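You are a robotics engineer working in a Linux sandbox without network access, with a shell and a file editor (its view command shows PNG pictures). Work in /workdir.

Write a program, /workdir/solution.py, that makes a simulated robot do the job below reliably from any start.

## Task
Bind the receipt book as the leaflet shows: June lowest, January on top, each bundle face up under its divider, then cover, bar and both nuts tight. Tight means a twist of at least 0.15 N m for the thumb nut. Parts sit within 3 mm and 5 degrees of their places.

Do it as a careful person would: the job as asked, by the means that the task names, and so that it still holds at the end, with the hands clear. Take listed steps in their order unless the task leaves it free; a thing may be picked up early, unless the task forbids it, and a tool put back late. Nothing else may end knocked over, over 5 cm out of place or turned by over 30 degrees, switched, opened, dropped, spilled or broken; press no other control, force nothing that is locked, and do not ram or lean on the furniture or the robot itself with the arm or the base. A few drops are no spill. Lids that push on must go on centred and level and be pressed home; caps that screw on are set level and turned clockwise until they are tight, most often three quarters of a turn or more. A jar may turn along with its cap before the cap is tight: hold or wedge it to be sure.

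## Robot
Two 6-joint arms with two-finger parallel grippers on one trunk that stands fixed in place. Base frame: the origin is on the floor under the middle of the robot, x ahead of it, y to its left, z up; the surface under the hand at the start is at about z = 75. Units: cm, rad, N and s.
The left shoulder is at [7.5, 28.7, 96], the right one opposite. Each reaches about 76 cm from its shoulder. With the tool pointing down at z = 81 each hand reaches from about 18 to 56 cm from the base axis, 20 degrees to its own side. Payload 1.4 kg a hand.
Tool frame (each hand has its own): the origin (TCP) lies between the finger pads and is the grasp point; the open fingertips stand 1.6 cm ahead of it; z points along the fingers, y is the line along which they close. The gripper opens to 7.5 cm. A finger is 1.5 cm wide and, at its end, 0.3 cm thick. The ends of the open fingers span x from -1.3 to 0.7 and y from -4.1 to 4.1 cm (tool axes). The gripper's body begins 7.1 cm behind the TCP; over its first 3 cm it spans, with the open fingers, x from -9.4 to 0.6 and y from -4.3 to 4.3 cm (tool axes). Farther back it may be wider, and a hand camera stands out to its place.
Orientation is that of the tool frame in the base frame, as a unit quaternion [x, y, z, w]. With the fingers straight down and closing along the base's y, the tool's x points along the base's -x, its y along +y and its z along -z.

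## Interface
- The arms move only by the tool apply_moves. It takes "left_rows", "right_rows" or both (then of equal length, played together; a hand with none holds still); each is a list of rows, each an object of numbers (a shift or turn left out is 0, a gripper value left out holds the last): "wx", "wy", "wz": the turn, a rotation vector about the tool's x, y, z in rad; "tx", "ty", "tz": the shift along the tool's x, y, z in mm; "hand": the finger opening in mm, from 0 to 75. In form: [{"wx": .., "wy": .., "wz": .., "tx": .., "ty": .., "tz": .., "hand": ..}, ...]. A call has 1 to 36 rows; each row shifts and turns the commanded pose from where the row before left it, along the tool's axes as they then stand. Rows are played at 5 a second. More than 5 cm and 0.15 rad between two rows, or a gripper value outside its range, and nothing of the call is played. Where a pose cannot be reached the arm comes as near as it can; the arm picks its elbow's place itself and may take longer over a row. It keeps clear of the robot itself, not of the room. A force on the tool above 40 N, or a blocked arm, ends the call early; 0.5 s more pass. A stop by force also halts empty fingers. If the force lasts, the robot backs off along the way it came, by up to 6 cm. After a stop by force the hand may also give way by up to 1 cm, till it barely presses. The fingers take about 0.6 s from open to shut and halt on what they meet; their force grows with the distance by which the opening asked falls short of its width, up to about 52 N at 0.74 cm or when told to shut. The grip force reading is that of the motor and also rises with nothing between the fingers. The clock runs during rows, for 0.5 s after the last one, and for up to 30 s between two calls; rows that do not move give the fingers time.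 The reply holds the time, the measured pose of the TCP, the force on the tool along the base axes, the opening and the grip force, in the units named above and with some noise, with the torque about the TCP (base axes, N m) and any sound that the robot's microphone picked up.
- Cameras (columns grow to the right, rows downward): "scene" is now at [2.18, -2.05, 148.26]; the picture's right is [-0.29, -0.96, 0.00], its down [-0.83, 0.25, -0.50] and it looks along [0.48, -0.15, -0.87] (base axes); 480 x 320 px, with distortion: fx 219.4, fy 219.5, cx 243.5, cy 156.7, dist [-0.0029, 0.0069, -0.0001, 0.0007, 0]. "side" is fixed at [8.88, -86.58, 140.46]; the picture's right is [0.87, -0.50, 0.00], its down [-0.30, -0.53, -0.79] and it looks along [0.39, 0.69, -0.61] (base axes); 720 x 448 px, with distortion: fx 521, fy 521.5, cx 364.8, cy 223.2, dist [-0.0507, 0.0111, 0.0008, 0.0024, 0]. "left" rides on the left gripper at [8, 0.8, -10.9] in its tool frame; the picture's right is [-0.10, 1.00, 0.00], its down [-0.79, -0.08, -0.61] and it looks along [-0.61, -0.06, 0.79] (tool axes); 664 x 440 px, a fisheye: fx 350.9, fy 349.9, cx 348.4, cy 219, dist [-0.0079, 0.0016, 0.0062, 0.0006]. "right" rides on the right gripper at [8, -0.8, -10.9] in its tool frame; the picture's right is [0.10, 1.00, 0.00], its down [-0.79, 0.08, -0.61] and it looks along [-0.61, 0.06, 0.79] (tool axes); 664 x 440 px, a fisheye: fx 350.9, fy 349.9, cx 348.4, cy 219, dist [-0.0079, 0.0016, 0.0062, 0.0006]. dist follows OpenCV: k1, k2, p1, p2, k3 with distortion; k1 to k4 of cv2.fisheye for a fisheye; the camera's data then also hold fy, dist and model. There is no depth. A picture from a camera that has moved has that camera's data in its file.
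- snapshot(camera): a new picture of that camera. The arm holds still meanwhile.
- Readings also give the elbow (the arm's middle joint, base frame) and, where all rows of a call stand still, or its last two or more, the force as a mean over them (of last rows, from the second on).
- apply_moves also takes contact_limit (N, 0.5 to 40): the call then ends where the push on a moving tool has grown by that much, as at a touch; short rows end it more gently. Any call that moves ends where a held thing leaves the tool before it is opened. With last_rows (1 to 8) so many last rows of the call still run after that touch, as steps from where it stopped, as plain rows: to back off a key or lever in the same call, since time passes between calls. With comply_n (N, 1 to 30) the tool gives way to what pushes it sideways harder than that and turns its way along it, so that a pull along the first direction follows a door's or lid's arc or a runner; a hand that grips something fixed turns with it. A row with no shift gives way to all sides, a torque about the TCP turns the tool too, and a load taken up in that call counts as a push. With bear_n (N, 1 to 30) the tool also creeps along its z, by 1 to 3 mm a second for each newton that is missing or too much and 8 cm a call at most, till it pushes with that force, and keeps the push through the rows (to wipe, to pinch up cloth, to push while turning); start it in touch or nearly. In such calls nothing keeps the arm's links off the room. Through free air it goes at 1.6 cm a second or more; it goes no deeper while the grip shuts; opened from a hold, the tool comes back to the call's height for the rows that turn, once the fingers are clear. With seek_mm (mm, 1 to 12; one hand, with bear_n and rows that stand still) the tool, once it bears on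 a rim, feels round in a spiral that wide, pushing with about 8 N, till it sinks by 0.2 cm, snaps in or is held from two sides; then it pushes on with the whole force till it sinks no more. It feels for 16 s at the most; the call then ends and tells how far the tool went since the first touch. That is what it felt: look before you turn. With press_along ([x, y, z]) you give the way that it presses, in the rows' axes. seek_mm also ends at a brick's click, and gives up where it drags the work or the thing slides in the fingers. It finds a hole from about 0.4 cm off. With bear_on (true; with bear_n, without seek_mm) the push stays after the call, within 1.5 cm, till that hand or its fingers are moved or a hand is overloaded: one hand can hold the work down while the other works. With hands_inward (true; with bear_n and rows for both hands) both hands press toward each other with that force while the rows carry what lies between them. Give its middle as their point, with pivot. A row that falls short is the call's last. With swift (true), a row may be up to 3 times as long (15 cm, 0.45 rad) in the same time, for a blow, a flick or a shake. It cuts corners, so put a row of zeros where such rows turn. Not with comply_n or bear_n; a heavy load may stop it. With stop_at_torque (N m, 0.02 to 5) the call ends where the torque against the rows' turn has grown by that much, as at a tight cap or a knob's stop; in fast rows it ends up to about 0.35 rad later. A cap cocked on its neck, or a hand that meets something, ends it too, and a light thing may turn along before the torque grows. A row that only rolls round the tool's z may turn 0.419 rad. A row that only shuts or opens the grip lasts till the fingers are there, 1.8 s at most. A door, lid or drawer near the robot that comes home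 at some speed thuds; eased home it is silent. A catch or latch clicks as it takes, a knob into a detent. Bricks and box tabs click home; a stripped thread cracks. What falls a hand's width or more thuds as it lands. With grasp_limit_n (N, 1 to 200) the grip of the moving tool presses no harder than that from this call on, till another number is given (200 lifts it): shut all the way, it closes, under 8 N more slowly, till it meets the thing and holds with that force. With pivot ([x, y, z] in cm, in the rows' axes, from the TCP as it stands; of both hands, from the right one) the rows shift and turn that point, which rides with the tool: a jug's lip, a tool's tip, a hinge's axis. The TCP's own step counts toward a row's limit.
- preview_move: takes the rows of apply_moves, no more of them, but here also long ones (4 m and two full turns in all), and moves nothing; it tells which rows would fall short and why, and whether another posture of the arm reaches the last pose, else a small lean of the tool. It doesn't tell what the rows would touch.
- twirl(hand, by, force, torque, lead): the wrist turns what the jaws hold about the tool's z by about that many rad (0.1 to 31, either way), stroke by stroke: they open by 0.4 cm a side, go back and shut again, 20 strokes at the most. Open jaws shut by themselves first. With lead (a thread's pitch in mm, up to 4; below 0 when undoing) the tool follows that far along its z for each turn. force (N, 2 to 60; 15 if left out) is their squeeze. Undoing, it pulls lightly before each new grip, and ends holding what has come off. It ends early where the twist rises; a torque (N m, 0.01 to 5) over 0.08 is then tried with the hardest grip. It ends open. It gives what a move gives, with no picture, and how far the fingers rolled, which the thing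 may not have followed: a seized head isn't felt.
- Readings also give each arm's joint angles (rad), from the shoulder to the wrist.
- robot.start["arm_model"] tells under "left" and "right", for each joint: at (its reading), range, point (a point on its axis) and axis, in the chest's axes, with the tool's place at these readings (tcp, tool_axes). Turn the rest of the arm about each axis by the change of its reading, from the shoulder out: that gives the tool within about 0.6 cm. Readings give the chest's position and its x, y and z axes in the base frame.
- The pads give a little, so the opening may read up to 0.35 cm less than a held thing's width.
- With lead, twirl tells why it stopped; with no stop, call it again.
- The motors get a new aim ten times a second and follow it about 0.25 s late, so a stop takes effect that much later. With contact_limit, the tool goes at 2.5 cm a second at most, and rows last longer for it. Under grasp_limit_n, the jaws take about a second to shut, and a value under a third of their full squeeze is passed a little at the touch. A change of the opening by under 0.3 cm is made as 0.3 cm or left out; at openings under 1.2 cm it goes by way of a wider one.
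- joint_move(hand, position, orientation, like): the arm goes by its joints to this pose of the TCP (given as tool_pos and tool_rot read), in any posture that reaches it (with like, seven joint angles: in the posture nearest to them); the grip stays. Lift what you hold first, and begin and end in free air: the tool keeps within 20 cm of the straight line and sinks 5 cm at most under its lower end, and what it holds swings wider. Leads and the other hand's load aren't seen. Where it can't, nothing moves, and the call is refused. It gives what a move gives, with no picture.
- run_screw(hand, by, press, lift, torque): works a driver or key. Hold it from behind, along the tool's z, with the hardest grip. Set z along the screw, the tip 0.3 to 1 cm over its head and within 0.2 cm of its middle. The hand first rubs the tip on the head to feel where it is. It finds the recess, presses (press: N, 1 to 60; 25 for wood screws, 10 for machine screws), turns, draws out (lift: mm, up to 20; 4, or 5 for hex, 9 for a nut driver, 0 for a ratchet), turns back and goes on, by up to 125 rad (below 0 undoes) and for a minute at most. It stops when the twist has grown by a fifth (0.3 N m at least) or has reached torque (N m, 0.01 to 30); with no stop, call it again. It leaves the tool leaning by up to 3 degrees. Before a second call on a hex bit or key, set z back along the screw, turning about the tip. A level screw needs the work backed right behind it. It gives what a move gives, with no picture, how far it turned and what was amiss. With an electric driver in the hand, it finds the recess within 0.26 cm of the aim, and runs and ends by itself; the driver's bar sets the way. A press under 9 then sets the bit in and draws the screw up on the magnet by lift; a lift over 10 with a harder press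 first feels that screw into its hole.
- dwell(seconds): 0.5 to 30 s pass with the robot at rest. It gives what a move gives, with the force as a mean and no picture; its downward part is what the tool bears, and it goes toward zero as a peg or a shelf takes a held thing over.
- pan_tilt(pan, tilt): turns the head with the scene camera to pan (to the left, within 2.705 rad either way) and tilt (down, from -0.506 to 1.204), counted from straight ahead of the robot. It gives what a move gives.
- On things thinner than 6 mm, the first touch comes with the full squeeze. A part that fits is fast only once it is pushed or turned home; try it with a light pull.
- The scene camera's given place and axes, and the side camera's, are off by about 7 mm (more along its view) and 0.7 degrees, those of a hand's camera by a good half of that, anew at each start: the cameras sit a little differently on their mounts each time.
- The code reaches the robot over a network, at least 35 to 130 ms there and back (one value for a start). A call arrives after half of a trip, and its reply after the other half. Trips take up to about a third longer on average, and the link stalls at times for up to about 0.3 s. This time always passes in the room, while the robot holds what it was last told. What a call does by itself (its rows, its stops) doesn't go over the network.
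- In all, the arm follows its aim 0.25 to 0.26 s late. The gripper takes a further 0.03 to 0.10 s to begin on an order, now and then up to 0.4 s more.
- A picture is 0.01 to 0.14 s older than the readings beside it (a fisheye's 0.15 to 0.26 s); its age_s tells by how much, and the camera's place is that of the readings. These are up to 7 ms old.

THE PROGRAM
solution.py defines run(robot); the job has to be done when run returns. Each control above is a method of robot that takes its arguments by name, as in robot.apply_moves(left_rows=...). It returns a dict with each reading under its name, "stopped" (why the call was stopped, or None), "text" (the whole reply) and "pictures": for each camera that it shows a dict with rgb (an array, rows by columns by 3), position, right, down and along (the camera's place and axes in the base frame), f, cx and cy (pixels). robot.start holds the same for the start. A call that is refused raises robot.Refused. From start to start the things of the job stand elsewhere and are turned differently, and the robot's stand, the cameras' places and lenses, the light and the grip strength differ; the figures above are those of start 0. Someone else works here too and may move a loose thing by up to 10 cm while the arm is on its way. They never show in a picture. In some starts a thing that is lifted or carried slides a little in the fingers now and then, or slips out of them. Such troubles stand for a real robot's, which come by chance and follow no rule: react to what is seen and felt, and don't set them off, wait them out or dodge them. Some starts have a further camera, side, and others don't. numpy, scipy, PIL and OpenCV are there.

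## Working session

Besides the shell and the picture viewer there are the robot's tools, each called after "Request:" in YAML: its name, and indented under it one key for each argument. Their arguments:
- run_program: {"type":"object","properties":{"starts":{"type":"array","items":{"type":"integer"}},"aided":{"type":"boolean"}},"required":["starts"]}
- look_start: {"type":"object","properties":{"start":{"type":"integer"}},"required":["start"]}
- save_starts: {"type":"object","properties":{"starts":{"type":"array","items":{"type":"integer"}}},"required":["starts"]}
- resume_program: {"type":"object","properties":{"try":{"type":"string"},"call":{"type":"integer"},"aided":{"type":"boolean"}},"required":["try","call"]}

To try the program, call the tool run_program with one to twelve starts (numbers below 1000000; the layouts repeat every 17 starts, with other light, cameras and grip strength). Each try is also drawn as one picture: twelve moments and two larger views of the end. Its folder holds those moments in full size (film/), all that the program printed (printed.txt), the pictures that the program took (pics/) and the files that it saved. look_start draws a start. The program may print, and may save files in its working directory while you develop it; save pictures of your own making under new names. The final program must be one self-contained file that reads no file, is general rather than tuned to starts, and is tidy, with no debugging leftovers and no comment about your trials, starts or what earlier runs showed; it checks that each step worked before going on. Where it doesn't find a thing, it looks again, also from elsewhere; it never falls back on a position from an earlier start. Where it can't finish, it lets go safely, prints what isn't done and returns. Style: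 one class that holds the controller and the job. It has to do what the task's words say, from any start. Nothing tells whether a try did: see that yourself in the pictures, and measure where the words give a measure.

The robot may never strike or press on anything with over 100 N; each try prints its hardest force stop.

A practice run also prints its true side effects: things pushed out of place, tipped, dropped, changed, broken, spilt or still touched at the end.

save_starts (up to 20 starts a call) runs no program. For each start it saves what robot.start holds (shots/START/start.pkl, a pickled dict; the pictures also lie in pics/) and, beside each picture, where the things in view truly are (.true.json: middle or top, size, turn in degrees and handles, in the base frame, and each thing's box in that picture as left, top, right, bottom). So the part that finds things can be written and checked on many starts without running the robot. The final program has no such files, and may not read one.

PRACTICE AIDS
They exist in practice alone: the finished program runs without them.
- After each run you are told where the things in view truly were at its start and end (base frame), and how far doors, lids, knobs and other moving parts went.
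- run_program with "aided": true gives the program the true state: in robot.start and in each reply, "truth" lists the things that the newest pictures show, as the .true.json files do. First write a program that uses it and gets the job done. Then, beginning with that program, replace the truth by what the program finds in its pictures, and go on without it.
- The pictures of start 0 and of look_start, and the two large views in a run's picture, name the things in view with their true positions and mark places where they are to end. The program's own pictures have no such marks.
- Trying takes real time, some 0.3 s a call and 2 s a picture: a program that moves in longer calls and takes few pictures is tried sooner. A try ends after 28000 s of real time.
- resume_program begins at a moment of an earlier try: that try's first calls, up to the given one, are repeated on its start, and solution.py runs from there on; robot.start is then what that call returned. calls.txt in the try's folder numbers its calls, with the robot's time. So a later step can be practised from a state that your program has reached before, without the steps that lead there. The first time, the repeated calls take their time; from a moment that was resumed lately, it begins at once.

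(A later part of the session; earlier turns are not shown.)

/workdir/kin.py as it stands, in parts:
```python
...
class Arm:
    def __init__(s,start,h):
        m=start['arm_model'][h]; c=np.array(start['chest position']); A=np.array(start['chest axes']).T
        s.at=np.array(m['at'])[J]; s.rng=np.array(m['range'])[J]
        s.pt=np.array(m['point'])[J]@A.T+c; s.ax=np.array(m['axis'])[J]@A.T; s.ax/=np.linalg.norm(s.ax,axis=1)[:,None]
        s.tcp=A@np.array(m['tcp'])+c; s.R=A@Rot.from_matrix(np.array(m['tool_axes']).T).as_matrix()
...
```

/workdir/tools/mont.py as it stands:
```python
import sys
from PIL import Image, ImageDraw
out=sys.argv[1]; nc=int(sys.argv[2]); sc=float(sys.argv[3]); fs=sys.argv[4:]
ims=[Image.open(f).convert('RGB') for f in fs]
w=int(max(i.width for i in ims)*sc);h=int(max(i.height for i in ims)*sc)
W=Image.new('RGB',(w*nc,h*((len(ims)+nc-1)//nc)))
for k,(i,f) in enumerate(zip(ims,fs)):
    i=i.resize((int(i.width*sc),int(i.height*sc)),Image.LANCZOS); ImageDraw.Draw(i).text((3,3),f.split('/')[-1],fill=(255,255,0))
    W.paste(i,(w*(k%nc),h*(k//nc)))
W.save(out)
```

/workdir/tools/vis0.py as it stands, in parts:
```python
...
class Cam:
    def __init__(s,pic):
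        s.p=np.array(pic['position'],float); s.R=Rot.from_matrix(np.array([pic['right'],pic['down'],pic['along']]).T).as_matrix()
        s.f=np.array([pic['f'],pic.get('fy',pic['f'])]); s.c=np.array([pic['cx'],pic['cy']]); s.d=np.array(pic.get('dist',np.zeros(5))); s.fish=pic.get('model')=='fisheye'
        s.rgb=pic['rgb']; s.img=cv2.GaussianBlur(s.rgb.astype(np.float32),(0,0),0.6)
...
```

View /workdir/start0/pics/000_side.png

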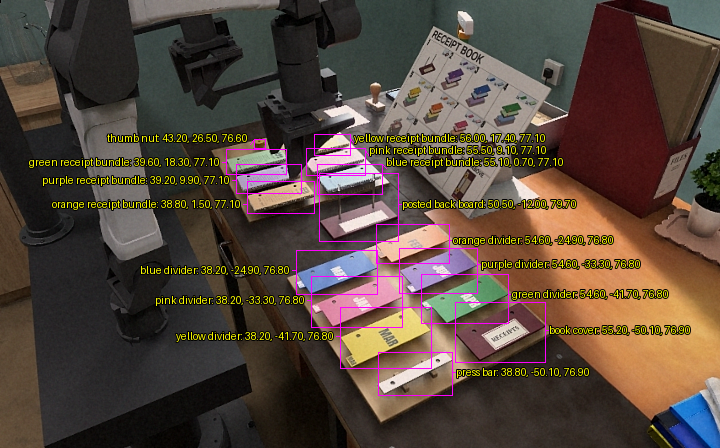

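```bash
cd /workdir; cat tools/an3.py; ls runs/004_start2/pics | head -20; ls runs/004_start2/pics | wc -l; cat runs/004_start2/solution.py | tail -50
```

```text
from vis0 import *
from scipy.optimize import least_squares
np.set_printoptions(linewidth=220,suppress=True)
for s in(2,3,16):
  run='../runs/004_start%d'%s
  st=pickle.load(open('../shots/%d/start.pkl'%s,'rb'))
  for h in('right','left'):
    A=Arm(st,h)
    O=[o for o in pickle.load(open(run+'/poses.pkl','rb')) if o['h']==h]
    Ms=[(Rot.from_quat(o['tr']).as_matrix().T@(o['p0']-o['tp']),Rot.from_quat(o['tr']).as_matrix().T@o['R0']) for o in O]
    mp=np.mean([m[0] for m in Ms],0); mR=Rot.from_matrix([m[1] for m in Ms]).mean().as_matrix()
    prev=None;D=[]
    for o in O[:37]:
        Rr=o['R0']@mR.T; pr=o['p0']-Rr@mp; q=A.ik(pr,Rr,o['q'])[0]
        sg=np.sign(q-prev) if prev is not None else np.zeros(6); prev=q
        if o['e']>0.55 or o['n']<250: continue
        _,_,P,X=A.fk(q,True)
        Jc=np.c_[np.cross(X,o['p0']-P),X].T
        # gravity torques with rough masses
        coms=[(P[1]+P[2])/2,(P[2]+P[3])/2,(P[3]+P[4])/2,P[5],pr+Rr@[-4,0,-10]]; ms=[1.47,0.98,0.47,0.4,0.7]
        tau=np.array([sum(np.dot(np.cross(c-P[j],[0,0,-9.81*m]),X[j]) for k,(c,m) in enumerate(zip(coms,ms)) if k+1>=j)/100 for j in range(6)])
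        y=np.r_[o['p']-o['p0'],lg(o['R']@o['R0'].T)]
        # evaluate at point 18cm ahead of the camera
        v=o['R0'][:,2]*18; W=np.eye(6); W[:3,3:]=-np.cross(np.eye(3),v); W[3:,3:]*=15
        Jm=np.zeros((6,6)); Jm[:3,:3]=o['R0']; Jm[3:,3:]=o['R0']
        Jb=np.eye(6); Jb[:3,3:]=-np.cross(np.eye(3),o['p0']-P[0])
        Jl=np.zeros((6,3)); 
        for k,(a,b) in enumerate(((1,2),(2,3),(3,5))): Jl[:3,k]=(P[b]-P[a])/np.linalg.norm(P[b]-P[a])
        D.append(dict(y=W@y,off=W@Jc*0.03,mount=W@Jm*[.4,.4,.4,.008,.008,.008],sag=W@(Jc*tau)[:,1:5]*0.01,back=W@(Jc*sg)*0.005,base=W@Jb*[.5,.5,.5,.01,.01,.01],link=W@Jl*.3,gain=W@(Jc*(q-[0,.5,1.6,.8,1.57,0]))*.02,gs=W@(Jc*np.tanh(tau/0.03))[:,3:]*.005,tau=tau))
    y=np.concatenate([d['y'] for d in D]); print(s,h,len(D),'raw',y.reshape(-1,6).std(0).round(2), 'tau',np.mean([d['tau'] for d in D],0).round(2))
    for ks in(['off','mount'],['off','mount','back'],['off','mount','back','sag'],['off','mount','back','gain'],['off','mount','back','sag','base'],['off','mount','back','sag','gain','gs'],['off','mount','back','sag','gain','gs','base','link']):
        M=np.vstack([np.hstack([d[k] for k in ks]) for d in D]); w=np.ones(len(y))
        for it in range(4):
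            x=np.linalg.solve((M.T*w)@M+0.03**2*np.eye(M.shape[1]),(M.T*w)@y); r=y-M@x; w=1/(1+(r/0.1)**2)
        print('    ',(r.reshape(-1,6).std(0)*10).round(2),ks[2:])
    i=0
    for k in ks:
        n=D[0][k].shape[1]; print(k,x[i:i+n].round(1),end=' '); i+=n
    print()
000_left.json
000_left.png
000_right.json
000_right.png
000_scene.json
000_scene.png
000_side.json
000_side.png
006_scene.json
006_scene.png
009_right.json
009_right.png
013_right.json
013_right.png
017_right.json
017_right.png
020_right.json
020_right.png
024_right.json
024_right.png
350
        s.cmd[h]=(p,R); return out
    def go(s,h,p,R=None,step=3.,hand=None,still=0,show=True,**kw):
        if R is None: R=s.cmd[h][1]
        rows=s.rows(h,p,R,step,hand=hand)+[{}]*still
        t=time.time()
        for i in range(0,len(rows),36):
            s.last=s.r.apply_moves(**{h+'_rows':rows[i:i+36]},**kw)
        s.rec('move',h)
        if show: s.show(h,'%.1fs'%(time.time()-t))
    def rec(s,tag,h):
        d={k:v for k,v in s.last.items() if k!='pictures'}; d['cmd']=s.cmd[h]; d['hand']=h
        s.log.append((tag,d))
    def show(s,h,x=''):
        q,Q=s.pose(h);p,R=s.cmd[h]
        print(h,'t',s.last['time_s'],'cmd',p.round(2),'err',(q-p).round(2),np.degrees(Rot.from_matrix(Q@R.T).as_rotvec()).round(2),'F',s.last[h+'_force'],'gap',s.last[h+'_finger_gap'],s.last[h+'_grasp_force'],s.last['stopped'],x)
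    def snap(s,c,tag=''):
        d=s.r.snapshot(camera=c)
        e=dict(s.last); e.update(d); e['pictures']={k:dict(v) for k,v in d['pictures'].items()}; e['tag']=tag
        s.log.append(('snap',e)); return d
    def save(s):
        pickle.dump(s.log,open('log.pkl','wb'))
def run(robot):
    b=B(robot); rng=np.random.default_rng(1)
    A={h:Arm(robot.start,h) for h in('left','right')}
    bx,by,_=[t for t in robot.start['truth'] if 'board' in t['name']][0]['centre']
    def go(h,p,R,**k):
        b.go(h,p,R,show=False,**k)
        if any('reach' in k for k in b.last) or b.last['stopped']:
            print('short',p); b.cmd[h]=b.pose(h); b.log.append(('reset',h))
    go('left',[25,30,97],ori()); go('right',[25,-30,97],ori())
    go('left',[14,52,97],ori(70)); go('right',[14,-52,97],ori(-70)); b.snap('scene','scene')
    for h,sg in(('right',-1),('left',1)):
        go(h,[28,30*sg,95],ori())
        n=0
        while n<36:
            p=np.array([bx+rng.uniform(-12,4),by+sg*rng.uniform(-3,33),rng.uniform(81,93)])
            if abs(p[1]-by)<10: p[2]=max(p[2],89)
            R=ori(rng.uniform(-35,35),rng.uniform(-25,5),rng.uniform(-10,10))
            if A[h].ik(p,R,margin=0.1)[1]>0.01 or (p+R@[8,0,-11])[0]<19: continue
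            c=b.cmd[h][0]
            if min(c[2],p[2])<88 and (abs(c[1]-by)<12 or abs(p[1]-by)<12):
                go(h,[(c[0]+p[0])/2-2,(c[1]+p[1])/2,91],ori(0,-10))
            go(h,p,R,still=1); b.snap(h,'rand'); n+=1
        p=np.array([bx-6,by+sg*9,86.]); R=ori(0,-10)
        go(h,p+[0,0,5],R); go(h,p,R,still=1); b.snap(h,'st')
        for ax in range(3):
            for k in [2,4,6,8,6,4,2,0,-2,-4,-6,-8,-6,-4,-2,0]:
                go(h,p+np.eye(3)[ax]*k*0.1,R,still=1); b.snap(h,'st%d'%ax)
        go(h,[28,30*sg,95],ori()); go(h,[14,52*sg,97],ori(70*sg))
    b.save()
```

```bash
cd /workdir
f=$(ls runs/004_start2/pics/*_right.png | sed -n '3p;9p'); g=$(ls runs/004_start3/pics/*_left.png | sed -n '4p;12p'); python tools/mont.py v/a.png 2 1 $f $g; python - <<'E'
import pickle
s=pickle.load(open('shots/0/start.pkl','rb'))
print({k:v for k,v in s['arm_model']['right'].items()})
import json
print(json.dumps(json.load(open('shots/0/pics/000_side.true.json')))[:1500])
E
```

```text
{'at': [0.20822, 0.14207, 0.0, 1.51303, 1.50203, 1.56696, 0.20665], 'range': [[-2.58309, 3.01942], [-1.53589, 2.05949], [0.0, 0.0], [0.03491, 3.05433], [-1.53589, 1.53589], [0.03491, 3.10669], [-2.05949, 2.05949]], 'point': [[6.0, -30.0, -4.09], [7.96, -29.58, 0.0], [7.96, -29.58, 0.0], [11.61, -28.81, 26.13], [35.99, -23.66, 30.05], [39.75, -22.87, 22.59], [35.82, -23.69, 19.12]], 'axis': [[0.0, 0.0, 1.0], [-0.2067, 0.9784, 0.0], [0.0, 0.0, 0.0], [-0.2067, 0.9784, 0.0], [-0.2067, 0.9784, 0.0], [-0.9783, -0.2066, 0.0155], [-0.0159, 0.0005, -0.9999]], 'slides': [False, False, False, False, False, False, False], 'tcp': [31.22, -23.69, 6.09], 'tool_axes': [[-0.9999, -0.0015, 0.0159], [-0.0015, 1.0, 0.0005], [-0.0159, 0.0005, -0.9999]]}
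{"time_s": 0.0, "things": [{"name": "posted back board", "centre": [50.5, -12.0, 79.7], "size": [6.6, 15.0, 9.3], "yaw": -90.0, "tilt": 0, "foot_top_z": [75.0, 84.3], "box": [319, 173, 398, 241]}, {"name": "purple receipt bundle", "centre": [39.2, 9.9, 77.1], "size": [5.8, 13.2, 0.9], "yaw": -93.0, "tilt": 0, "foot_top_z": [76.7, 77.6], "box": [236, 164, 301, 193]}, {"name": "purple divider", "centre": [54.6, -33.3, 76.8], "size": [5.8, 14.4, 0.2], "yaw": -90.0, "tilt": 0, "foot_top_z": [76.7, 76.9], "box": [399, 248, 477, 293]}, {"name": "blue receipt bundle", "centre": [55.1, 0.7, 77.1], "size": [5.8, 13.2, 0.9], "yaw": -93.0, "tilt": 0, "foot_top_z": [76.7, 77.6], "box": [317, 164, 382, 194]}, {"name": "blue divider", "centre": [38.2, -24.9, 76.8], "size": [5.8, 14.4, 0.2], "yaw": -90.0, "tilt": 0, "foot_top_z": [76.7, 76.9], "box": [296, 250, 377, 294]}, {"name": "green receipt bundle", "centre": [39.6, 18.3, 77.1], "size": [5.8, 13.2, 0.9], "yaw": -93.0, "tilt": 0, "foot_top_z": [76.7, 77.6], "box": [226, 149, 286, 174]}, {"name": "green divider", "centre": [54.6, -41.7, 76.8], "size": [5.8, 14.4, 0.2], "yaw": -90.0, "tilt": 0, "foot_top_z": [76.7, 76.9], "box": [421, 274, 508, 323]}, {"name": "yellow receipt bundle", "centre": [56.0, 17.4, 77.1], "size": [5.8, 13.2, 0.9], "yaw": -93.0, "tilt": 0, "foot_top_z": [76.7, 77.6], "box": [314, 134, 350, 155]}, {"name": "yellow divider", "centre": [38.2, -41.7, 76.8], "size": [5.8, 14.4, 0.2], "yaw": -90.0, "tilt": 0, "foot_top
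```

View /workdir/v/a.png

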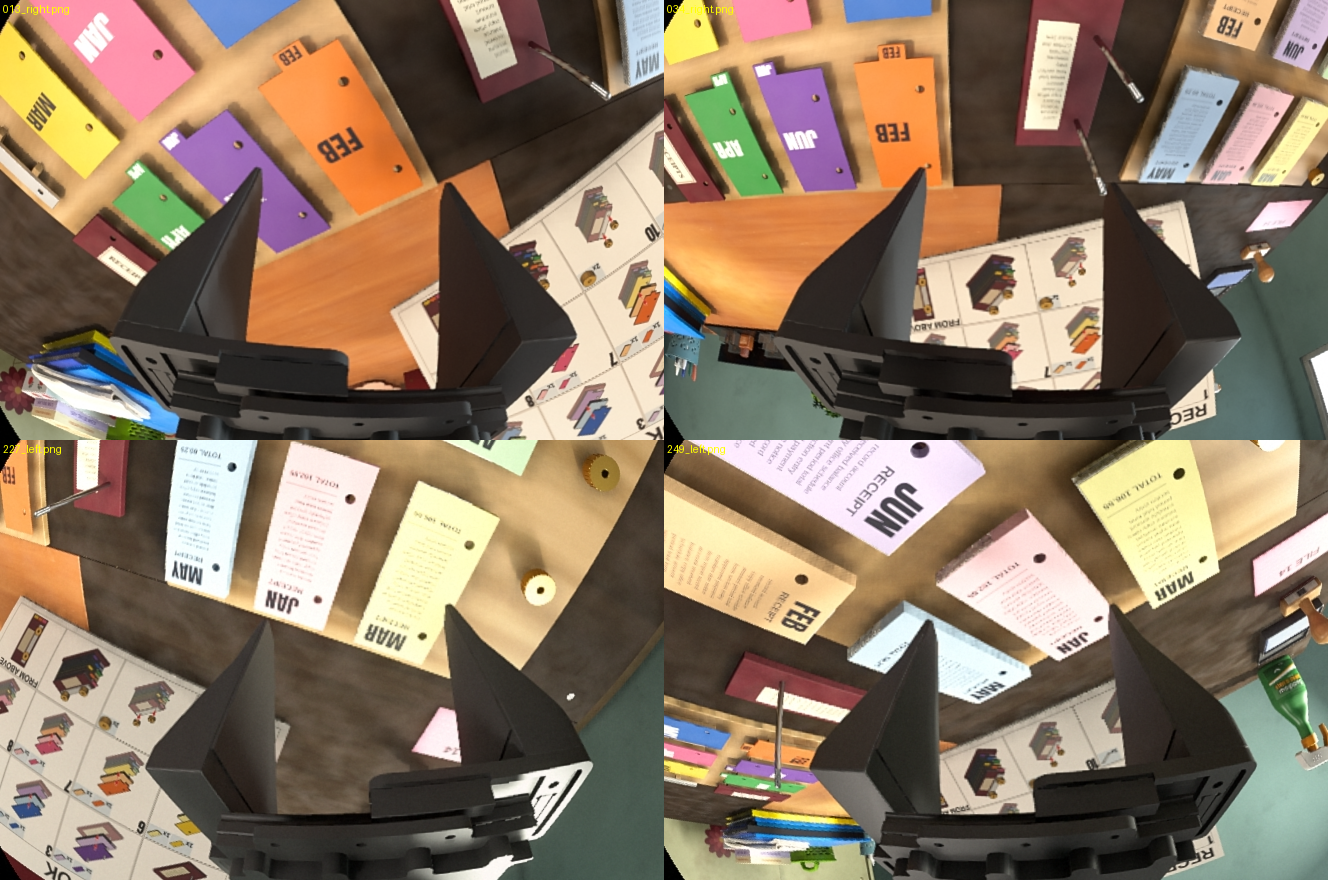

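```bash
mkdir -p /workdir/src; cd /workdir; cat > src/a_core.py <<'E'
"""Binds the receipt book: twelve sheets, cover and bar go onto the posts, then both nuts.

Poses are 4 x 4 matrices, lengths are in cm. A part's frame lies in the middle of its top face,
x along it, y toward its holes. The book's frame lies on the back board, under the stack's middle.
"""
from types import SimpleNamespace as Record

import cv2
import numpy as np
from numpy.linalg import inv, norm
from scipy.optimize import linear_sum_assignment
from scipy.spatial.transform import Rotation

MONTHS = ["June", "May", "April", "March", "February", "January"]
ORDER = [f"{month} {kind}" for month in MONTHS for kind in ("bundle", "divider")] + ["cover", "bar"]
COLOURS = {
    "June bundle": (181, 176, 214), "June divider": (128, 85, 157),
    "May bundle": (179, 205, 230), "May divider": (75, 116, 193),
    "April bundle": (162, 188, 159), "April divider": (90, 168, 95),
    "March bundle": (231, 221, 163), "March divider": (246, 217, 69),
    "February bundle": (213, 182, 141), "February divider": (240, 144, 72),
    "January bundle": (214, 188, 188), "January divider": (238, 123, 156),
    "cover": (126, 62, 66),
}
SIZE = {"sheet": (13.2, 5.8, 0.5), "bundle": (13.2, 5.8, 0.9), "divider": (13.2, 5.8, 0.2),
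        "cover": (13.6, 6.0, 0.4), "bar": (12.0, 1.8, 0.4), "board": (15.0, 6.6, 0.7),
        "nut": (2.45, 2.45, 1.6)}
DESK, TRAY, RISER = 75.0, 75.8, 76.7
POSTS = np.array([[-4.0, 1.8], [4.0, 1.8]])
POST_HEIGHT, POST_RADIUS, HOLE_RADIUS = 8.6, 0.24, 0.35
FINGERTIP = 1.5
JOINTS = [0, 1, 3, 4, 5, 6]
UP = np.array([0.0, 0.0, 1.0])

# An arm's errors: joint offsets, sag of shoulder and elbow, play, its own mount, its camera's mount.
ERROR_MEAN = np.r_[np.zeros(6), 0.005, 0.005, 0.002, np.zeros(12)]
ERROR_SPREAD = np.r_[[0.02] * 3, [0.06] * 3, 0.005, 0.005, 0.001,
                     [1.0] * 3, [0.015] * 3, [0.35] * 3, [0.006] * 3]
FRICTION_LAG = np.array([2.0, 5.5, 4.5, 3.7, 3.0, 3.5]) * 1e-3


# ---------------------------------------------------------------- poses and kinematics

def pose_of(vector):
    """The pose with this shift and rotation vector; also for many at once."""
    vector = np.asarray(vector, float)
    pose = np.zeros(vector.shape[:-1] + (4, 4))
    turn = Rotation.from_rotvec(vector[..., 3:].reshape(-1, 3)).as_matrix()
    pose[..., :3, :3] = turn.reshape(vector.shape[:-1] + (3, 3))
    pose[..., :3, 3], pose[..., 3, 3] = vector[..., :3], 1
    return pose


def vector_of(pose):
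    turn = Rotation.from_matrix(pose[..., :3, :3].reshape(-1, 3, 3)).as_rotvec()
    return np.concatenate([pose[..., :3, 3], turn.reshape(pose.shape[:-2] + (3,))], -1)


def at(x=0.0, y=0.0, z=0.0, yaw=0.0):
    c, s = np.cos(yaw), np.sin(yaw)
    return np.array([[c, -s, 0, x], [s, c, 0, y], [0, 0, 1, z], [0, 0, 0, 1.0]])


def tool_at(x=0.0, y=0.0, z=0.0, yaw=0.0, lean=0.0, roll=0.0):
    """A tool pose with the fingers down, their tips leaning forward by lean."""
    tilt = np.eye(4)
    tilt[:3, :3] = Rotation.from_euler("YX", [np.pi - lean, roll]).as_matrix()
    return at(x, y, z, yaw) @ tilt


def carry(pose, points):
    return np.asarray(points) @ pose[:3, :3].T + pose[:3, 3]


def yaw_of(pose):
    return np.arctan2(-pose[0, 1], pose[1, 1])


def tilt_of(pose):
    return np.arccos(np.clip(pose[2, 2], -1, 1))


def apart(a, b):
    return norm(a[:2, 3] - b[:2, 3])


def level(pose, z=None):
    return at(pose[0, 3], pose[1, 3], pose[2, 3] if z is None else z, yaw_of(pose))


def between(a, b, share):
    pose = a @ pose_of(np.r_[0, 0, 0, share * vector_of(inv(a) @ b)[3:]])
    pose[:3, 3] = a[:3, 3] + share * (b[:3, 3] - a[:3, 3])
    return pose


def frame(axes, position):
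    pose = np.eye(4)
    pose[:3, :3], pose[:3, 3] = Rotation.from_matrix(np.transpose(axes)).as_matrix(), position
    return pose


def make_arm(start, side):
    model, chest = start["arm_model"][side], frame(start["chest axes"], start["chest position"])
    points = carry(chest, np.array(model["point"])[JOINTS])
    axes = np.array(model["axis"])[JOINTS] @ chest[:3, :3].T
    screws = np.zeros((6, 4, 4))
    for screw, point, axis in zip(screws, points, axes / norm(axes, axis=1)[:, None]):
        screw[:3, :3], screw[:3, 3] = np.cross(np.eye(3), axis), np.cross(point, axis)
    home, picture = chest @ frame(model["tool_axes"], model["tcp"]), start["pictures"][side]
    camera = frame([picture["right"], picture["down"], picture["along"]], picture["position"])
    angles = np.array(model["at"])[JOINTS]
    return Record(side=side, sign=1 if side == "left" else -1, screws=screws, home=home, zero=angles,
                  limits=np.array(model["range"])[JOINTS], base=at(*points[0]), mount=inv(home) @ camera,
                  errors=ERROR_MEAN.copy(), angles=angles, aim=angles, command=home,
                  trim=np.zeros(6), lag=np.zeros(6), play=0.0, gap=7.5, holds=None)


def read_pose(arm, angles):
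    """The tool's pose as the robot reckons it from its joints."""
    turn = (angles - arm.zero)[..., None, None]
    steps = np.eye(4) + np.sin(turn) * arm.screws + (1 - np.cos(turn)) * (arm.screws @ arm.screws)
    pose = arm.home
    for joint in range(5, -1, -1):
        pose = steps[..., joint, :, :] @ pose
    return pose


def true_pose(arm, angles, play=0.0, errors=None):
    """The tool's pose with the arm's errors taken into account."""
    errors = arm.errors if errors is None else errors
    forearm = angles[..., 1] + angles[..., 2]
    elbow_load = 5.1 * np.sin(forearm - 0.24) + 1.6 * np.sin(forearm + angles[..., 3])
    actual = angles + errors[..., :6]
    actual[..., 0] -= errors[..., 8] * play
    actual[..., 1] += errors[..., 6] * (elbow_load + 8.5 * np.sin(angles[..., 1]))
    actual[..., 2] += errors[..., 7] * elbow_load
    return arm.base @ pose_of(errors[..., 9:15]) @ inv(arm.base) @ read_pose(arm, actual)


def camera_mount(arm, errors=None):
    return arm.mount @ pose_of((arm.errors if errors is None else errors)[..., 15:])


def solve_angles(arm, goal, angles=None, forward=true_pose, margin=0.05):
    """Joint angles within the limits that come nearest to the goal, and by how much they miss."""
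    if angles is None:
        bearing = np.arctan2(*(goal - arm.base)[1::-1, 3])
        angles = np.array([bearing, 0.6, 1.6, 0.8, 1.57, bearing - yaw_of(goal)])
    low, high = arm.limits[:, 0] + margin * np.array([1, 1, 10, 1, 1, 1]), arm.limits[:, 1] - margin
    scale = np.array([1, 1, 1, 20, 20, 20])
    for _ in range(25):
        misses = vector_of(inv(goal) @ forward(arm, angles + 1e-4 * np.eye(7, 6, -1))) * scale
        slope = (misses[1:] - misses[0]) / 1e-4
        step = -np.linalg.solve(slope @ slope.T + 0.1 * np.eye(6), slope @ misses[0])
        angles = np.clip(angles + step * 0.3 / max(0.3, abs(step).max()), low, high)
        if norm(misses[0]) < 0.02:
            break
    return angles, norm(misses[0])


def reaches(arm, *goals):
    return all(solve_angles(arm, goal, margin=0.06)[1] < 0.02 for goal in goals)


# ---------------------------------------------------------------- what things look like

def line(a, b, spacing=0.4):
    """Points along an edge, each followed by the edge's direction."""
    a, b = np.array(a, float), np.array(b, float)
    count = max(2, int(norm(b - a) / spacing))
    shares = (np.arange(count)[:, None] + 0.5) / count
    return np.c_[a + shares * (b - a), np.tile((b - a) / norm(b - a), (count, 1))]


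def arc(x, y, z, radius, start=0.0, sweep=2 * np.pi, count=12):
    turn = start + sweep * (np.arange(count) + 0.5) / count
    c, s = np.cos(turn), np.sin(turn)
    return np.c_[x + radius * c, y + radius * s, z + 0 * c, np.sign(sweep) * np.c_[-s, c, 0 * c]]


def rectangle(x0, x1, y0, y1, z=0.0):
    ends = [(x0, y0, z), (x1, y0, z), (x1, y1, z), (x0, y1, z)]
    return [line(ends[i - 1], ends[i]) for i in range(4)]


def corners(kind, grow=0.0):
    length, width, height = SIZE[kind]
    middle = -0.6 if kind == "board" else 0.0
    return np.array([(middle + x * (length / 2 + grow), y * (width / 2 + grow), z)
                     for z in (0, -height) for x, y in ((-1, -1), (1, -1), (1, 1), (-1, 1))])


def edges(kind, eye):
    """The edges of a thing that show from the eye, in named groups, in the thing's frame."""
    if kind == "fingers":
        inner = [(0.59, 0, 1.5), (-0.46, 0, 1.5), (-1.7, 0, 0.16), (-2.63, 0, -1.3), (-4.07, 0, -3.6)]
        outer = [(0.59, 0, 1.5), (0.59, 0.26, 1.5), (0.7, 0.67, -1.33), (0.76, 1.56, -3.6)]
        paths = [(np.array(path) + [0, 3.75, 0]) * [1, side, 1] for path in (inner, outer) for side in (1, -1)]
        return [("side", np.vstack([line(a, b, 0.2) for a, b in zip(path, path[1:])])) for path in paths]
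    if kind == "nut":
        radius, height, facing = SIZE[kind][0] / 2, SIZE[kind][2], np.arctan2(eye[1], eye[0])
        groups = [("side", arc(0, 0, 0, radius, facing + (k + 0.5) * np.pi / 2, np.pi / 2, 8)) for k in range(4)]
        return groups + [("hole", arc(0, 0, 0, 0.275, 0, -2 * np.pi)),
                         ("foot", arc(0, 0, -height, radius, facing - 1.1, 2.2, 8))]
    if kind == "posts":
        groups = []
        for x, y in POSTS:
            tip = np.array([x, y, POST_HEIGHT - POST_RADIUS])
            sight = (eye - tip) / norm(eye - tip)
            right = np.cross(UP, sight) / norm(sight[:2])
            plane = np.array([right, np.cross(sight, right), sight])
            cap = arc(0, 0, 0, POST_RADIUS, 0, np.pi, 8)
            a, b = tip + POST_RADIUS * right, tip - POST_RADIUS * right
            groups.append(("tip", np.vstack([np.c_[tip + cap[:, :3] @ plane, cap[:, 3:] @ plane],
                                             line(a - 1.2 * UP, a, 0.2), line(b, b - 1.2 * UP, 0.2)])))
            groups.append(("shank", np.vstack([line(a - 8 * UP, a - 1.4 * UP), line(b - 1.4 * UP, b - 8 * UP)])))
        return groups
    box = corners(kind)
    (x0, y0, bottom), (x1, y1, _) = box.min(0), box.max(0)
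    groups = [("side", side) for side in rectangle(x0, x1, y0, y1)]
    if kind != "sheet":
        groups += [("foot", foot[::2]) for foot in rectangle(x0, x1, y0, y1, bottom)
                   if np.cross(foot[0, 3:], UP) @ (eye - foot[0, :3]) * -bottom > 0.006 * eye @ eye]
    if kind != "board":
        groups += [("hole", arc(x, 0 if kind == "bar" else y, 0, HOLE_RADIUS, 0, -2 * np.pi)) for x, y in POSTS]
    if kind in ("board", "cover"):
        label = (-5, 5, -2.7, 0.3) if kind == "board" else (-3.5, 3.5, -2.85, 0.65)
        groups.append(("label", np.vstack(rectangle(*label))))
    return groups


def gripper_hulls(gap):
    """The fingers and the gripper's body as convex bodies in the tool's frame."""
    finger = np.array([(0.6, 0, 1.5), (-0.5, 0, 1.5), (0.6, 0.3, 1.5), (-1.7, 0, 0.2),
                       (-2.7, 0, -1.3), (0.7, 0, -1.3), (0.7, 0.7, -1.3)])
    root = np.r_[finger[4:], [(-6.5, 0, -7), (0.7, 0, -7), (0.7, 2.6, -5.1), (0.7, 2.6, -7)]]
    body = np.array([(x, y, z) for x in (-9.4, 0.7) for y in (-5.0, 5.0) for z in (-6.2, -10.0)])
    return [(hull + [0, gap / 2, 0]) * [1, side, 1] for hull in (finger, root) for side in (1, -1)] + [body]


# ---------------------------------------------------------------- pictures

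def make_view(picture):
    rgb = np.ascontiguousarray(picture["rgb"])
    return Record(rgb=rgb, clear=np.ones(rgb.shape[:2], np.uint8), fisheye=picture.get("model") == "fisheye",
                  focal=np.array([picture["f"], picture.get("fy", picture["f"])]),
                  centre=np.array([picture["cx"], picture["cy"]]), dist=picture.get("dist", np.zeros(5)),
                  pose=frame([picture["right"], picture["down"], picture["along"]], picture["position"]))


def project(view, points):
    """The pixels of points given in the camera's frame."""
    flat, depth, k = points[..., :2], points[..., 2], view.dist
    radius = norm(flat, axis=-1) + 1e-9
    if view.fisheye:
        angle = np.arctan2(radius, depth)
        bent = angle * np.polyval([k[3], k[2], k[1], k[0], 1], angle ** 2)
    else:
        slope = radius / np.maximum(depth, radius / 3)
        bent = slope * np.polyval([k[1], k[0], 1], slope ** 2)
    return flat * (bent / radius)[..., None] * view.focal + view.centre


def sample(image, pixels, method=cv2.INTER_LINEAR):
    grid = np.asarray(pixels, np.float32)
    values = cv2.remap(image, grid.reshape(len(grid), -1, 2), None, method)
    return values.reshape(grid.shape[:-1] + image.shape[2:])


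def without(view, hulls):
    """The view with all that lies behind these convex bodies (in the base frame) masked out."""
    clear = view.clear.copy()
    for hull in hulls:
        ends = carry(inv(view.pose), hull)
        chords = ends[:, None, None] + np.linspace(0, 0.5, 4)[:, None] * (ends[None, :, None] - ends[:, None, None])
        chords = chords[chords[..., 2] > 0.5]
        if len(chords):
            outline = cv2.convexHull(project(view, chords).astype(np.int32))
            cv2.fillConvexPoly(clear, outline, 0)
            cv2.polylines(clear, [outline], True, 0, 7)
    cv2.rectangle(clear, (0, 0), clear.shape[::-1], 0, 8)
    return Record(**{**vars(view), "clear": clear})


def colour_of(view, pose):
    """The paper's colour as red and blue against the mean, and how far it can be trusted."""
    spots = np.array([(x, y, 0) for x in (-6, -5.4, -4.8, 4.8, 5.4, 6) for y in np.linspace(-2.2, 2.2, 7)]
                     + [(x, y, 0) for x in np.linspace(-3, 3, 9) for y in (1.4, 1.9, 2.4)])
    pixels = project(view, carry(inv(view.pose) @ pose, spots))
    values = sample(view.rgb, pixels)[sample(view.clear, pixels) > 0].astype(float)
    if len(values) < 10:
        return np.zeros(3), 1e-6
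    unclipped = values[values.max(1) < 248]
    return chroma(np.median(unclipped if len(unclipped) > 10 else values, 0)), 0.01 + len(unclipped) / len(spots)


def chroma(rgb):
    logs = np.log(np.asarray(rgb) + 10.0)
    return logs - logs.mean(-1, keepdims=True)


def detect(view, kind, around, span, turns, count):
    """The poses in the plane of around, within span of it, where the thing's outline fits best."""
    fine, half = (6.0 if kind in ("nut", "bar") else 4.0), SIZE[kind][0] / 2 + 1.8
    steps = np.arange(-int((span + half) * fine), int((span + half) * fine) + 1) / fine
    relative = inv(view.pose) @ around
    pixels = project(view, carry(relative, np.dstack(np.meshgrid(steps, steps, [0.0]))))
    flat = cv2.GaussianBlur(sample(cv2.GaussianBlur(view.rgb, (0, 0), 1.0), pixels).astype(np.float32), (0, 0), 0.6)
    clear = cv2.erode(sample(view.clear, pixels), np.ones((3, 3))).astype(np.float32)
    slope = (cv2.Sobel(flat, -1, 1, 0) + 1j * cv2.Sobel(flat, -1, 0, 1)) / 8
    energy = (abs(slope) ** 2).sum(2)
    field = (slope ** 2).sum(2) * clear / (energy + 20 + 0.3 * cv2.GaussianBlur(energy, (0, 0), 2))
    best, best_turn, rim = np.zeros(clear.shape), np.zeros(clear.shape), int(half * fine)
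    for turn in turns:
        kernel = np.zeros((2 * rim + 1, 2 * rim + 1), complex)
        for name, group in edges(kind, UP):
            if name != "foot":
                cells = np.round(carry(at(yaw=turn), group[:, :3]) * fine).astype(int) + rim
                normal = (group[:, 4] - 1j * group[:, 3]) * np.exp(1j * turn)
                np.add.at(kernel, (cells[:, 1], cells[:, 0]), normal ** 2 / len(group) ** 0.7)
        kernel /= abs(kernel).sum()
        score = (cv2.filter2D(field.real.copy(), -1, kernel.real) + cv2.filter2D(field.imag.copy(), -1, kernel.imag))
        score /= np.maximum(cv2.filter2D(clear, -1, abs(kernel)), 0.7)
        best_turn[score > best], best = turn, np.maximum(best, score)
    peaks = (best == cv2.dilate(best, np.ones((7, 7)))) & (best > 0.2)
    peaks &= np.maximum.outer(abs(steps), abs(steps)) <= span
    found = sorted(np.argwhere(peaks), key=lambda cell: -best[tuple(cell)])[:count]
    return [around @ at(steps[column], steps[row], 0, best_turn[row, column]) for row, column in found]


def fit(view, shape, pose, spread, radii=(6, 3, 2), prior=None):
    """Draws a pose onto the edges in the picture, held to the prior by spread (in its own axes).

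    The result tells which share of each group of edges was seen and matched, and holds the
    picture's evidence alone as a linear term for the calibration.
    """
    image = cv2.GaussianBlur(view.rgb.astype(np.float32), (0, 0), 0.7)
    prior = inv(view.pose) @ (pose if prior is None else prior)
    relative, bloom = inv(view.pose) @ pose, 0.0
    groups = edges(shape, inv(relative)[:3, 3]) if isinstance(shape, str) else shape
    model = np.vstack([group for _, group in groups])
    member = np.concatenate([[k] * len(group) for k, (_, group) in enumerate(groups)])
    points, stiffness = model[:, :3], 1 / np.r_[spread, 0.3]
    nudges = pose_of(1e-4 * np.eye(7, 6, -1))
    for radius in radii:
        pixels = project(view, carry(relative, points))
        along = project(view, carry(relative, points + 0.01 * model[:, 3:])) - pixels
        along /= norm(along, axis=1)[:, None] + 1e-12
        normal, offsets = along[:, ::-1] * [-1, 1], np.arange(-radius - 1, radius + 1.1, 0.5)
        rays = pixels[:, None] + offsets[:, None] * normal[:, None]
        seen = sample(view.clear, pixels) > 0
        profile = sum(sample(image, rays + k * along[:, None], cv2.INTER_CUBIC) for k in (-1, 0, 1)) / 3
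        contrast = norm(profile[:, 2:] - profile[:, :-2], axis=2)
        before, here, after = contrast[:, :-2], contrast[:, 1:-1], contrast[:, 2:]
        peak = (here >= before) & (here > after) & (here > 4) & (sample(view.clear, rays[:, 2:-2]) > 0)
        places = offsets[2:-2] + 0.25 * (before - after) / np.minimum(before - 2 * here + after, -1e-6) * peak
        merit = peak * seen[:, None] * here / (here + 8) * np.sqrt(here / (here.max(1, keepdims=True) + 1e-6))
        for width in radius * np.array([0.8, 0.5, 0.35, 0.3]):
            moved = relative @ nudges
            shifts = ((project(view, points @ moved[:, :3, :3].swapaxes(1, 2) + moved[:, None, :3, 3]) - pixels)
                      * normal).sum(2)
            gaps = shifts[0, :, None] + bloom - places
            weights = merit / (1 + (gaps / width) ** 2) ** 2
            chosen = np.arange(len(points)), weights.argmax(1)
            rows = np.c_[(shifts[1:] - shifts[0]).T / 1e-4, np.ones(len(points)), gaps[chosen]]
            rows *= (np.sqrt(weights[chosen]) / max(0.8, width))[:, None]
            drift = np.r_[vector_of(inv(prior) @ relative), bloom]
            system = np.r_[rows, np.c_[np.diag(stiffness), stiffness * drift]]
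            step = -np.linalg.lstsq(system[:, :7], system[:, 7], rcond=None)[0]
            relative, bloom = relative @ pose_of(step[:6]), bloom + step[6]
    sideways = norm(sample(image, rays[:, 2:-2][chosen] + along) - sample(image, rays[:, 2:-2][chosen] - along), axis=1)
    matched = seen & (merit[chosen] > 0.2) & (abs(gaps[chosen]) < 0.9) & (sideways < 1.2 * here[chosen])
    shares = [(name, seen[member == k].mean(), matched[member == k].mean()) for k, (name, _) in enumerate(groups)]
    counted = np.array([share[1:] for share in shares if share[0] not in ("foot", "shank")])
    evidence = np.linalg.qr(np.r_[rows, system[-1:]][:, [6, 0, 1, 2, 3, 4, 5, 7]], mode="r")[1:7, 1:]
    return Record(pose=view.pose @ relative, relative=relative, evidence=evidence, shares=shares,
                  seen=counted[:, 0].mean(), quality=counted[:, 1].sum() / max(counted[:, 0].sum(), 1.0),
                  strain=norm(stiffness[:6] * drift[:6]), bloom=bloom, pixels=pixels, matched=matched, vis=seen,
                  doubt=np.sqrt(np.diag(inv(system[:, :7].T @ system[:, :7])))[:6])
E
cat > tools/off.py <<'E'
import sys,json,pickle,glob,time
sys.path.insert(0,'/workdir/src')
from a_core import *
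np.set_printoptions(linewidth=200,suppress=True,precision=2)
def loadpic(f):
    d=json.load(open(f.replace('.png','.json'))); d['rgb']=cv2.imread(f)[...,::-1].copy(); return d
COL=dict(purple='June',blue='May',green='April',yellow='March',orange='February',pink='January')
def truth(s):
    T={}
    for f in glob.glob('/workdir/shots/%d/pics/*.true.json'%s):
        for t in json.load(open(f))['things']: T[t['name']]=t
    return conv(T.values())
def conv(ts):
    out={}
    for t in ts:
        n=t['name']
        k=[k for k in('bundle','divider','cover','bar','board','nut') if k in n]
        if not k: continue
        k=k[0]; name=(COL[n.split()[0]]+' '+k) if k in('bundle','divider') else k
        P=at(t['centre'][0],t['centre'][1],75.7 if k=='board' else t['foot_top_z'][1],np.radians(t.get('yaw',-90)+90))
        if k in('divider','board'): P=P@at(0.6)
        out[name]=(k,P)
    return out
def handview(arm,pic,gap=7.5):
    v=make_view(pic); tool=v.pose@inv(arm.mount)
    v.angles=solve_angles(arm,tool,None,read_pose,0)[0]
    return without(v,[carry(tool,h) for h in gripper_hulls(gap)])
def draw(v,fits,sc=2):
    im=v.rgb.copy(); im[v.clear==0]=im[v.clear==0]//2+np.uint8([0,0,60]); im=cv2.resize(im,None,fx=sc,fy=sc,interpolation=cv2.INTER_CUBIC)
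    for f in fits:
        for p,m,s in zip(f.pixels,f.matched,f.vis):
            if s: cv2.circle(im,tuple(np.int32((p+.5)*sc*8-4)),8,(0,255,0) if m else (255,0,0),-1,cv2.LINE_AA,3)
        cv2.putText(im,'%.2f'%f.quality,tuple(np.int32(f.pixels.mean(0)*sc)),0,0.5,(0,255,255),2)
    return im[...,::-1]
E
cat runs/004_start2/pics/013_right.json; python - <<'E'
import pickle
o=pickle.load(open('/workdir/runs/004_start2/poses.pkl','rb')); print(o[0].keys(), len(o))
E
```

```text
{"position": [33.97, -15.1, 98.19], "right": [0.4587, 0.8885, 0.0061], "down": [0.675, -0.353, 0.6478], "along": [0.5778, -0.293, -0.7617], "f": 350.9, "cx": 348.4, "cy": 219.0, "fy": 349.9, "dist": [-0.0079, 0.0016, 0.0062, 0.0006], "model": "fisheye", "age_s": 0.239}dict_keys(['h', 'k', 'tag', 'p0', 'R0', 'p', 'R', 'e', 'n', 'q', 'cmd', 'tp', 'tr', 'F', 'obs']) 170
```

```bash
cd /workdir; cat > tools/t1.py <<'E'
from off import *
rng=np.random.default_rng(0); E={}; td=tf=n=0
for s in (2,3,16):
  st=pickle.load(open('../shots/%d/start.pkl'%s,'rb')); T=truth(s)
  O=pickle.load(open('../runs/004_start%d/poses.pkl'%s,'rb'))
  for h in('right','left'):
    arm=make_arm(st,h); fs=sorted(glob.glob('../runs/004_start%d/pics/*_%s.png'%(s,h)))[1:]
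    for i,(o,f) in enumerate(list(zip([o for o in O if o['h']==h],fs))[:14]):
        pic=loadpic(f); 
        if norm(o['p0']-pic['position'])>.01 or o['e']>.55 or o['n']<250: continue
        v=handview(arm,pic); v.pose=frame(o['R'].T,o['p']); F=[]
        for name,(k,P) in list(T.items())+[('posts',('posts',T['board'][1]))]:
            c=carry(inv(v.pose),P[:3,3])
            if norm(c)>30 or c[2]<.6*norm(c) or (v.pose[2,3]-P[2,3])<.55*norm(c): continue
            if fit(v,k,P,[.01]*3+[.001]*3,(2,)).seen<.6: continue
            t=time.time()
            if k=='posts': C=[P@at(*rng.normal(0,.1,2),0,rng.normal(0,.01))]
            else: C=detect(v,k,P@at(*rng.normal(0,.7,2),0,rng.normal(0,.04)),3,np.arange(-3,4)*.05,3)
            td+=time.time()-t; t=time.time()
            R=[fit(v,k,c,[.5,.5,.1,.005,.005,.05]) for c in C]; tf+=time.time()-t; n+=1
            if not R: print('none',s,f,name); continue
            r=max(R,key=lambda r:r.quality); F.append(r); e=vector_of(inv(P)@r.pose)
            oth=max([x.quality for x in R if apart(x.pose,r.pose)>.3]+[0])
            E.setdefault((k,s,name),[]).append(np.r_[e[:3]*10,np.degrees(e[5]),r.quality,oth,r.bloom])
            if norm(e[:2])>.25 or r.quality<.6: print(s,f[-13:],name,e[:3],'q %.2f seen %.2f'%(r.quality,r.seen))
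        cv2.imwrite('../v/f_%d_%s.png'%(s,f.split('/')[-1][:-4]),draw(v,F))
for k in('bundle','divider','cover','bar','board','posts','nut'):
    L=[np.array(v) for kk,v in E.items() if kk[0]==k]
    if not L: continue
    A=np.vstack(L); print(k,len(A),'mean',A.mean(0),'scatter',np.vstack([l-l.mean(0) for l in L]).std(0),'minq %.2f maxother %.2f'%(A[:,4].min(),A[:,5].max()))
print(td/n,tf/n)
E
cd tools; python t1.py
```

```text
2 020_right.png January divider [-0.19 -1.01  0.16] q 0.57 seen 1.00
2 027_right.png board [-0.   -0.37  0.1 ] q 0.80 seen 0.94
2 027_right.png February divider [ 0.53 -0.77  0.15] q 0.60 seen 1.00
2 027_right.png posts [-0.01 -0.13 -0.01] q 0.43 seen 1.00
2 /256_left.png May bundle [-0.29  0.03 -0.  ] q 0.88 seen 0.94
16 027_right.png posts [-0.04  0.   -0.02] q 0.23 seen 1.00
16 /252_left.png posts [-0.01 -0.04 -0.02] q 0.59 seen 0.80
bundle 75 mean [-0.3  -0.04  0.24 -0.11  0.92  0.45  0.29] scatter [0.41 0.37 0.35 0.18 0.08 0.05 0.09] minq 0.63 maxother 0.56
divider 66 mean [ 0.36 -0.34 -0.26 -0.03  0.89  0.42  0.15] scatter [0.61 1.3  0.38 0.11 0.07 0.05 0.16] minq 0.57 maxother 0.56
cover 9 mean [ 0.66 -0.31 -0.32 -0.01  0.88  0.41  0.1 ] scatter [0.53 0.37 0.48 0.08 0.04 0.03 0.03] minq 0.79 maxother 0.48
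board 21 mean [ 0.44 -0.14 -0.03 -0.09  0.89  0.6   0.1 ] scatter [0.34 0.82 0.51 0.12 0.05 0.12 0.14] minq 0.79 maxother 0.80
posts 15 mean [-0.2  -0.32  0.08  0.15  0.73  0.   -0.03] scatter [0.67 0.47 0.21 0.22 0.17 0.   0.19] minq 0.23 maxother 0.00
nut 5 mean [-0.11  0.06  0.1  -1.28  0.86  0.44  0.14] scatter [0.23 0.37 0.   6.21 0.02 0.07 0.05] minq 0.82 maxother 0.52
0.023668437728082945 0.024728589032957066
```

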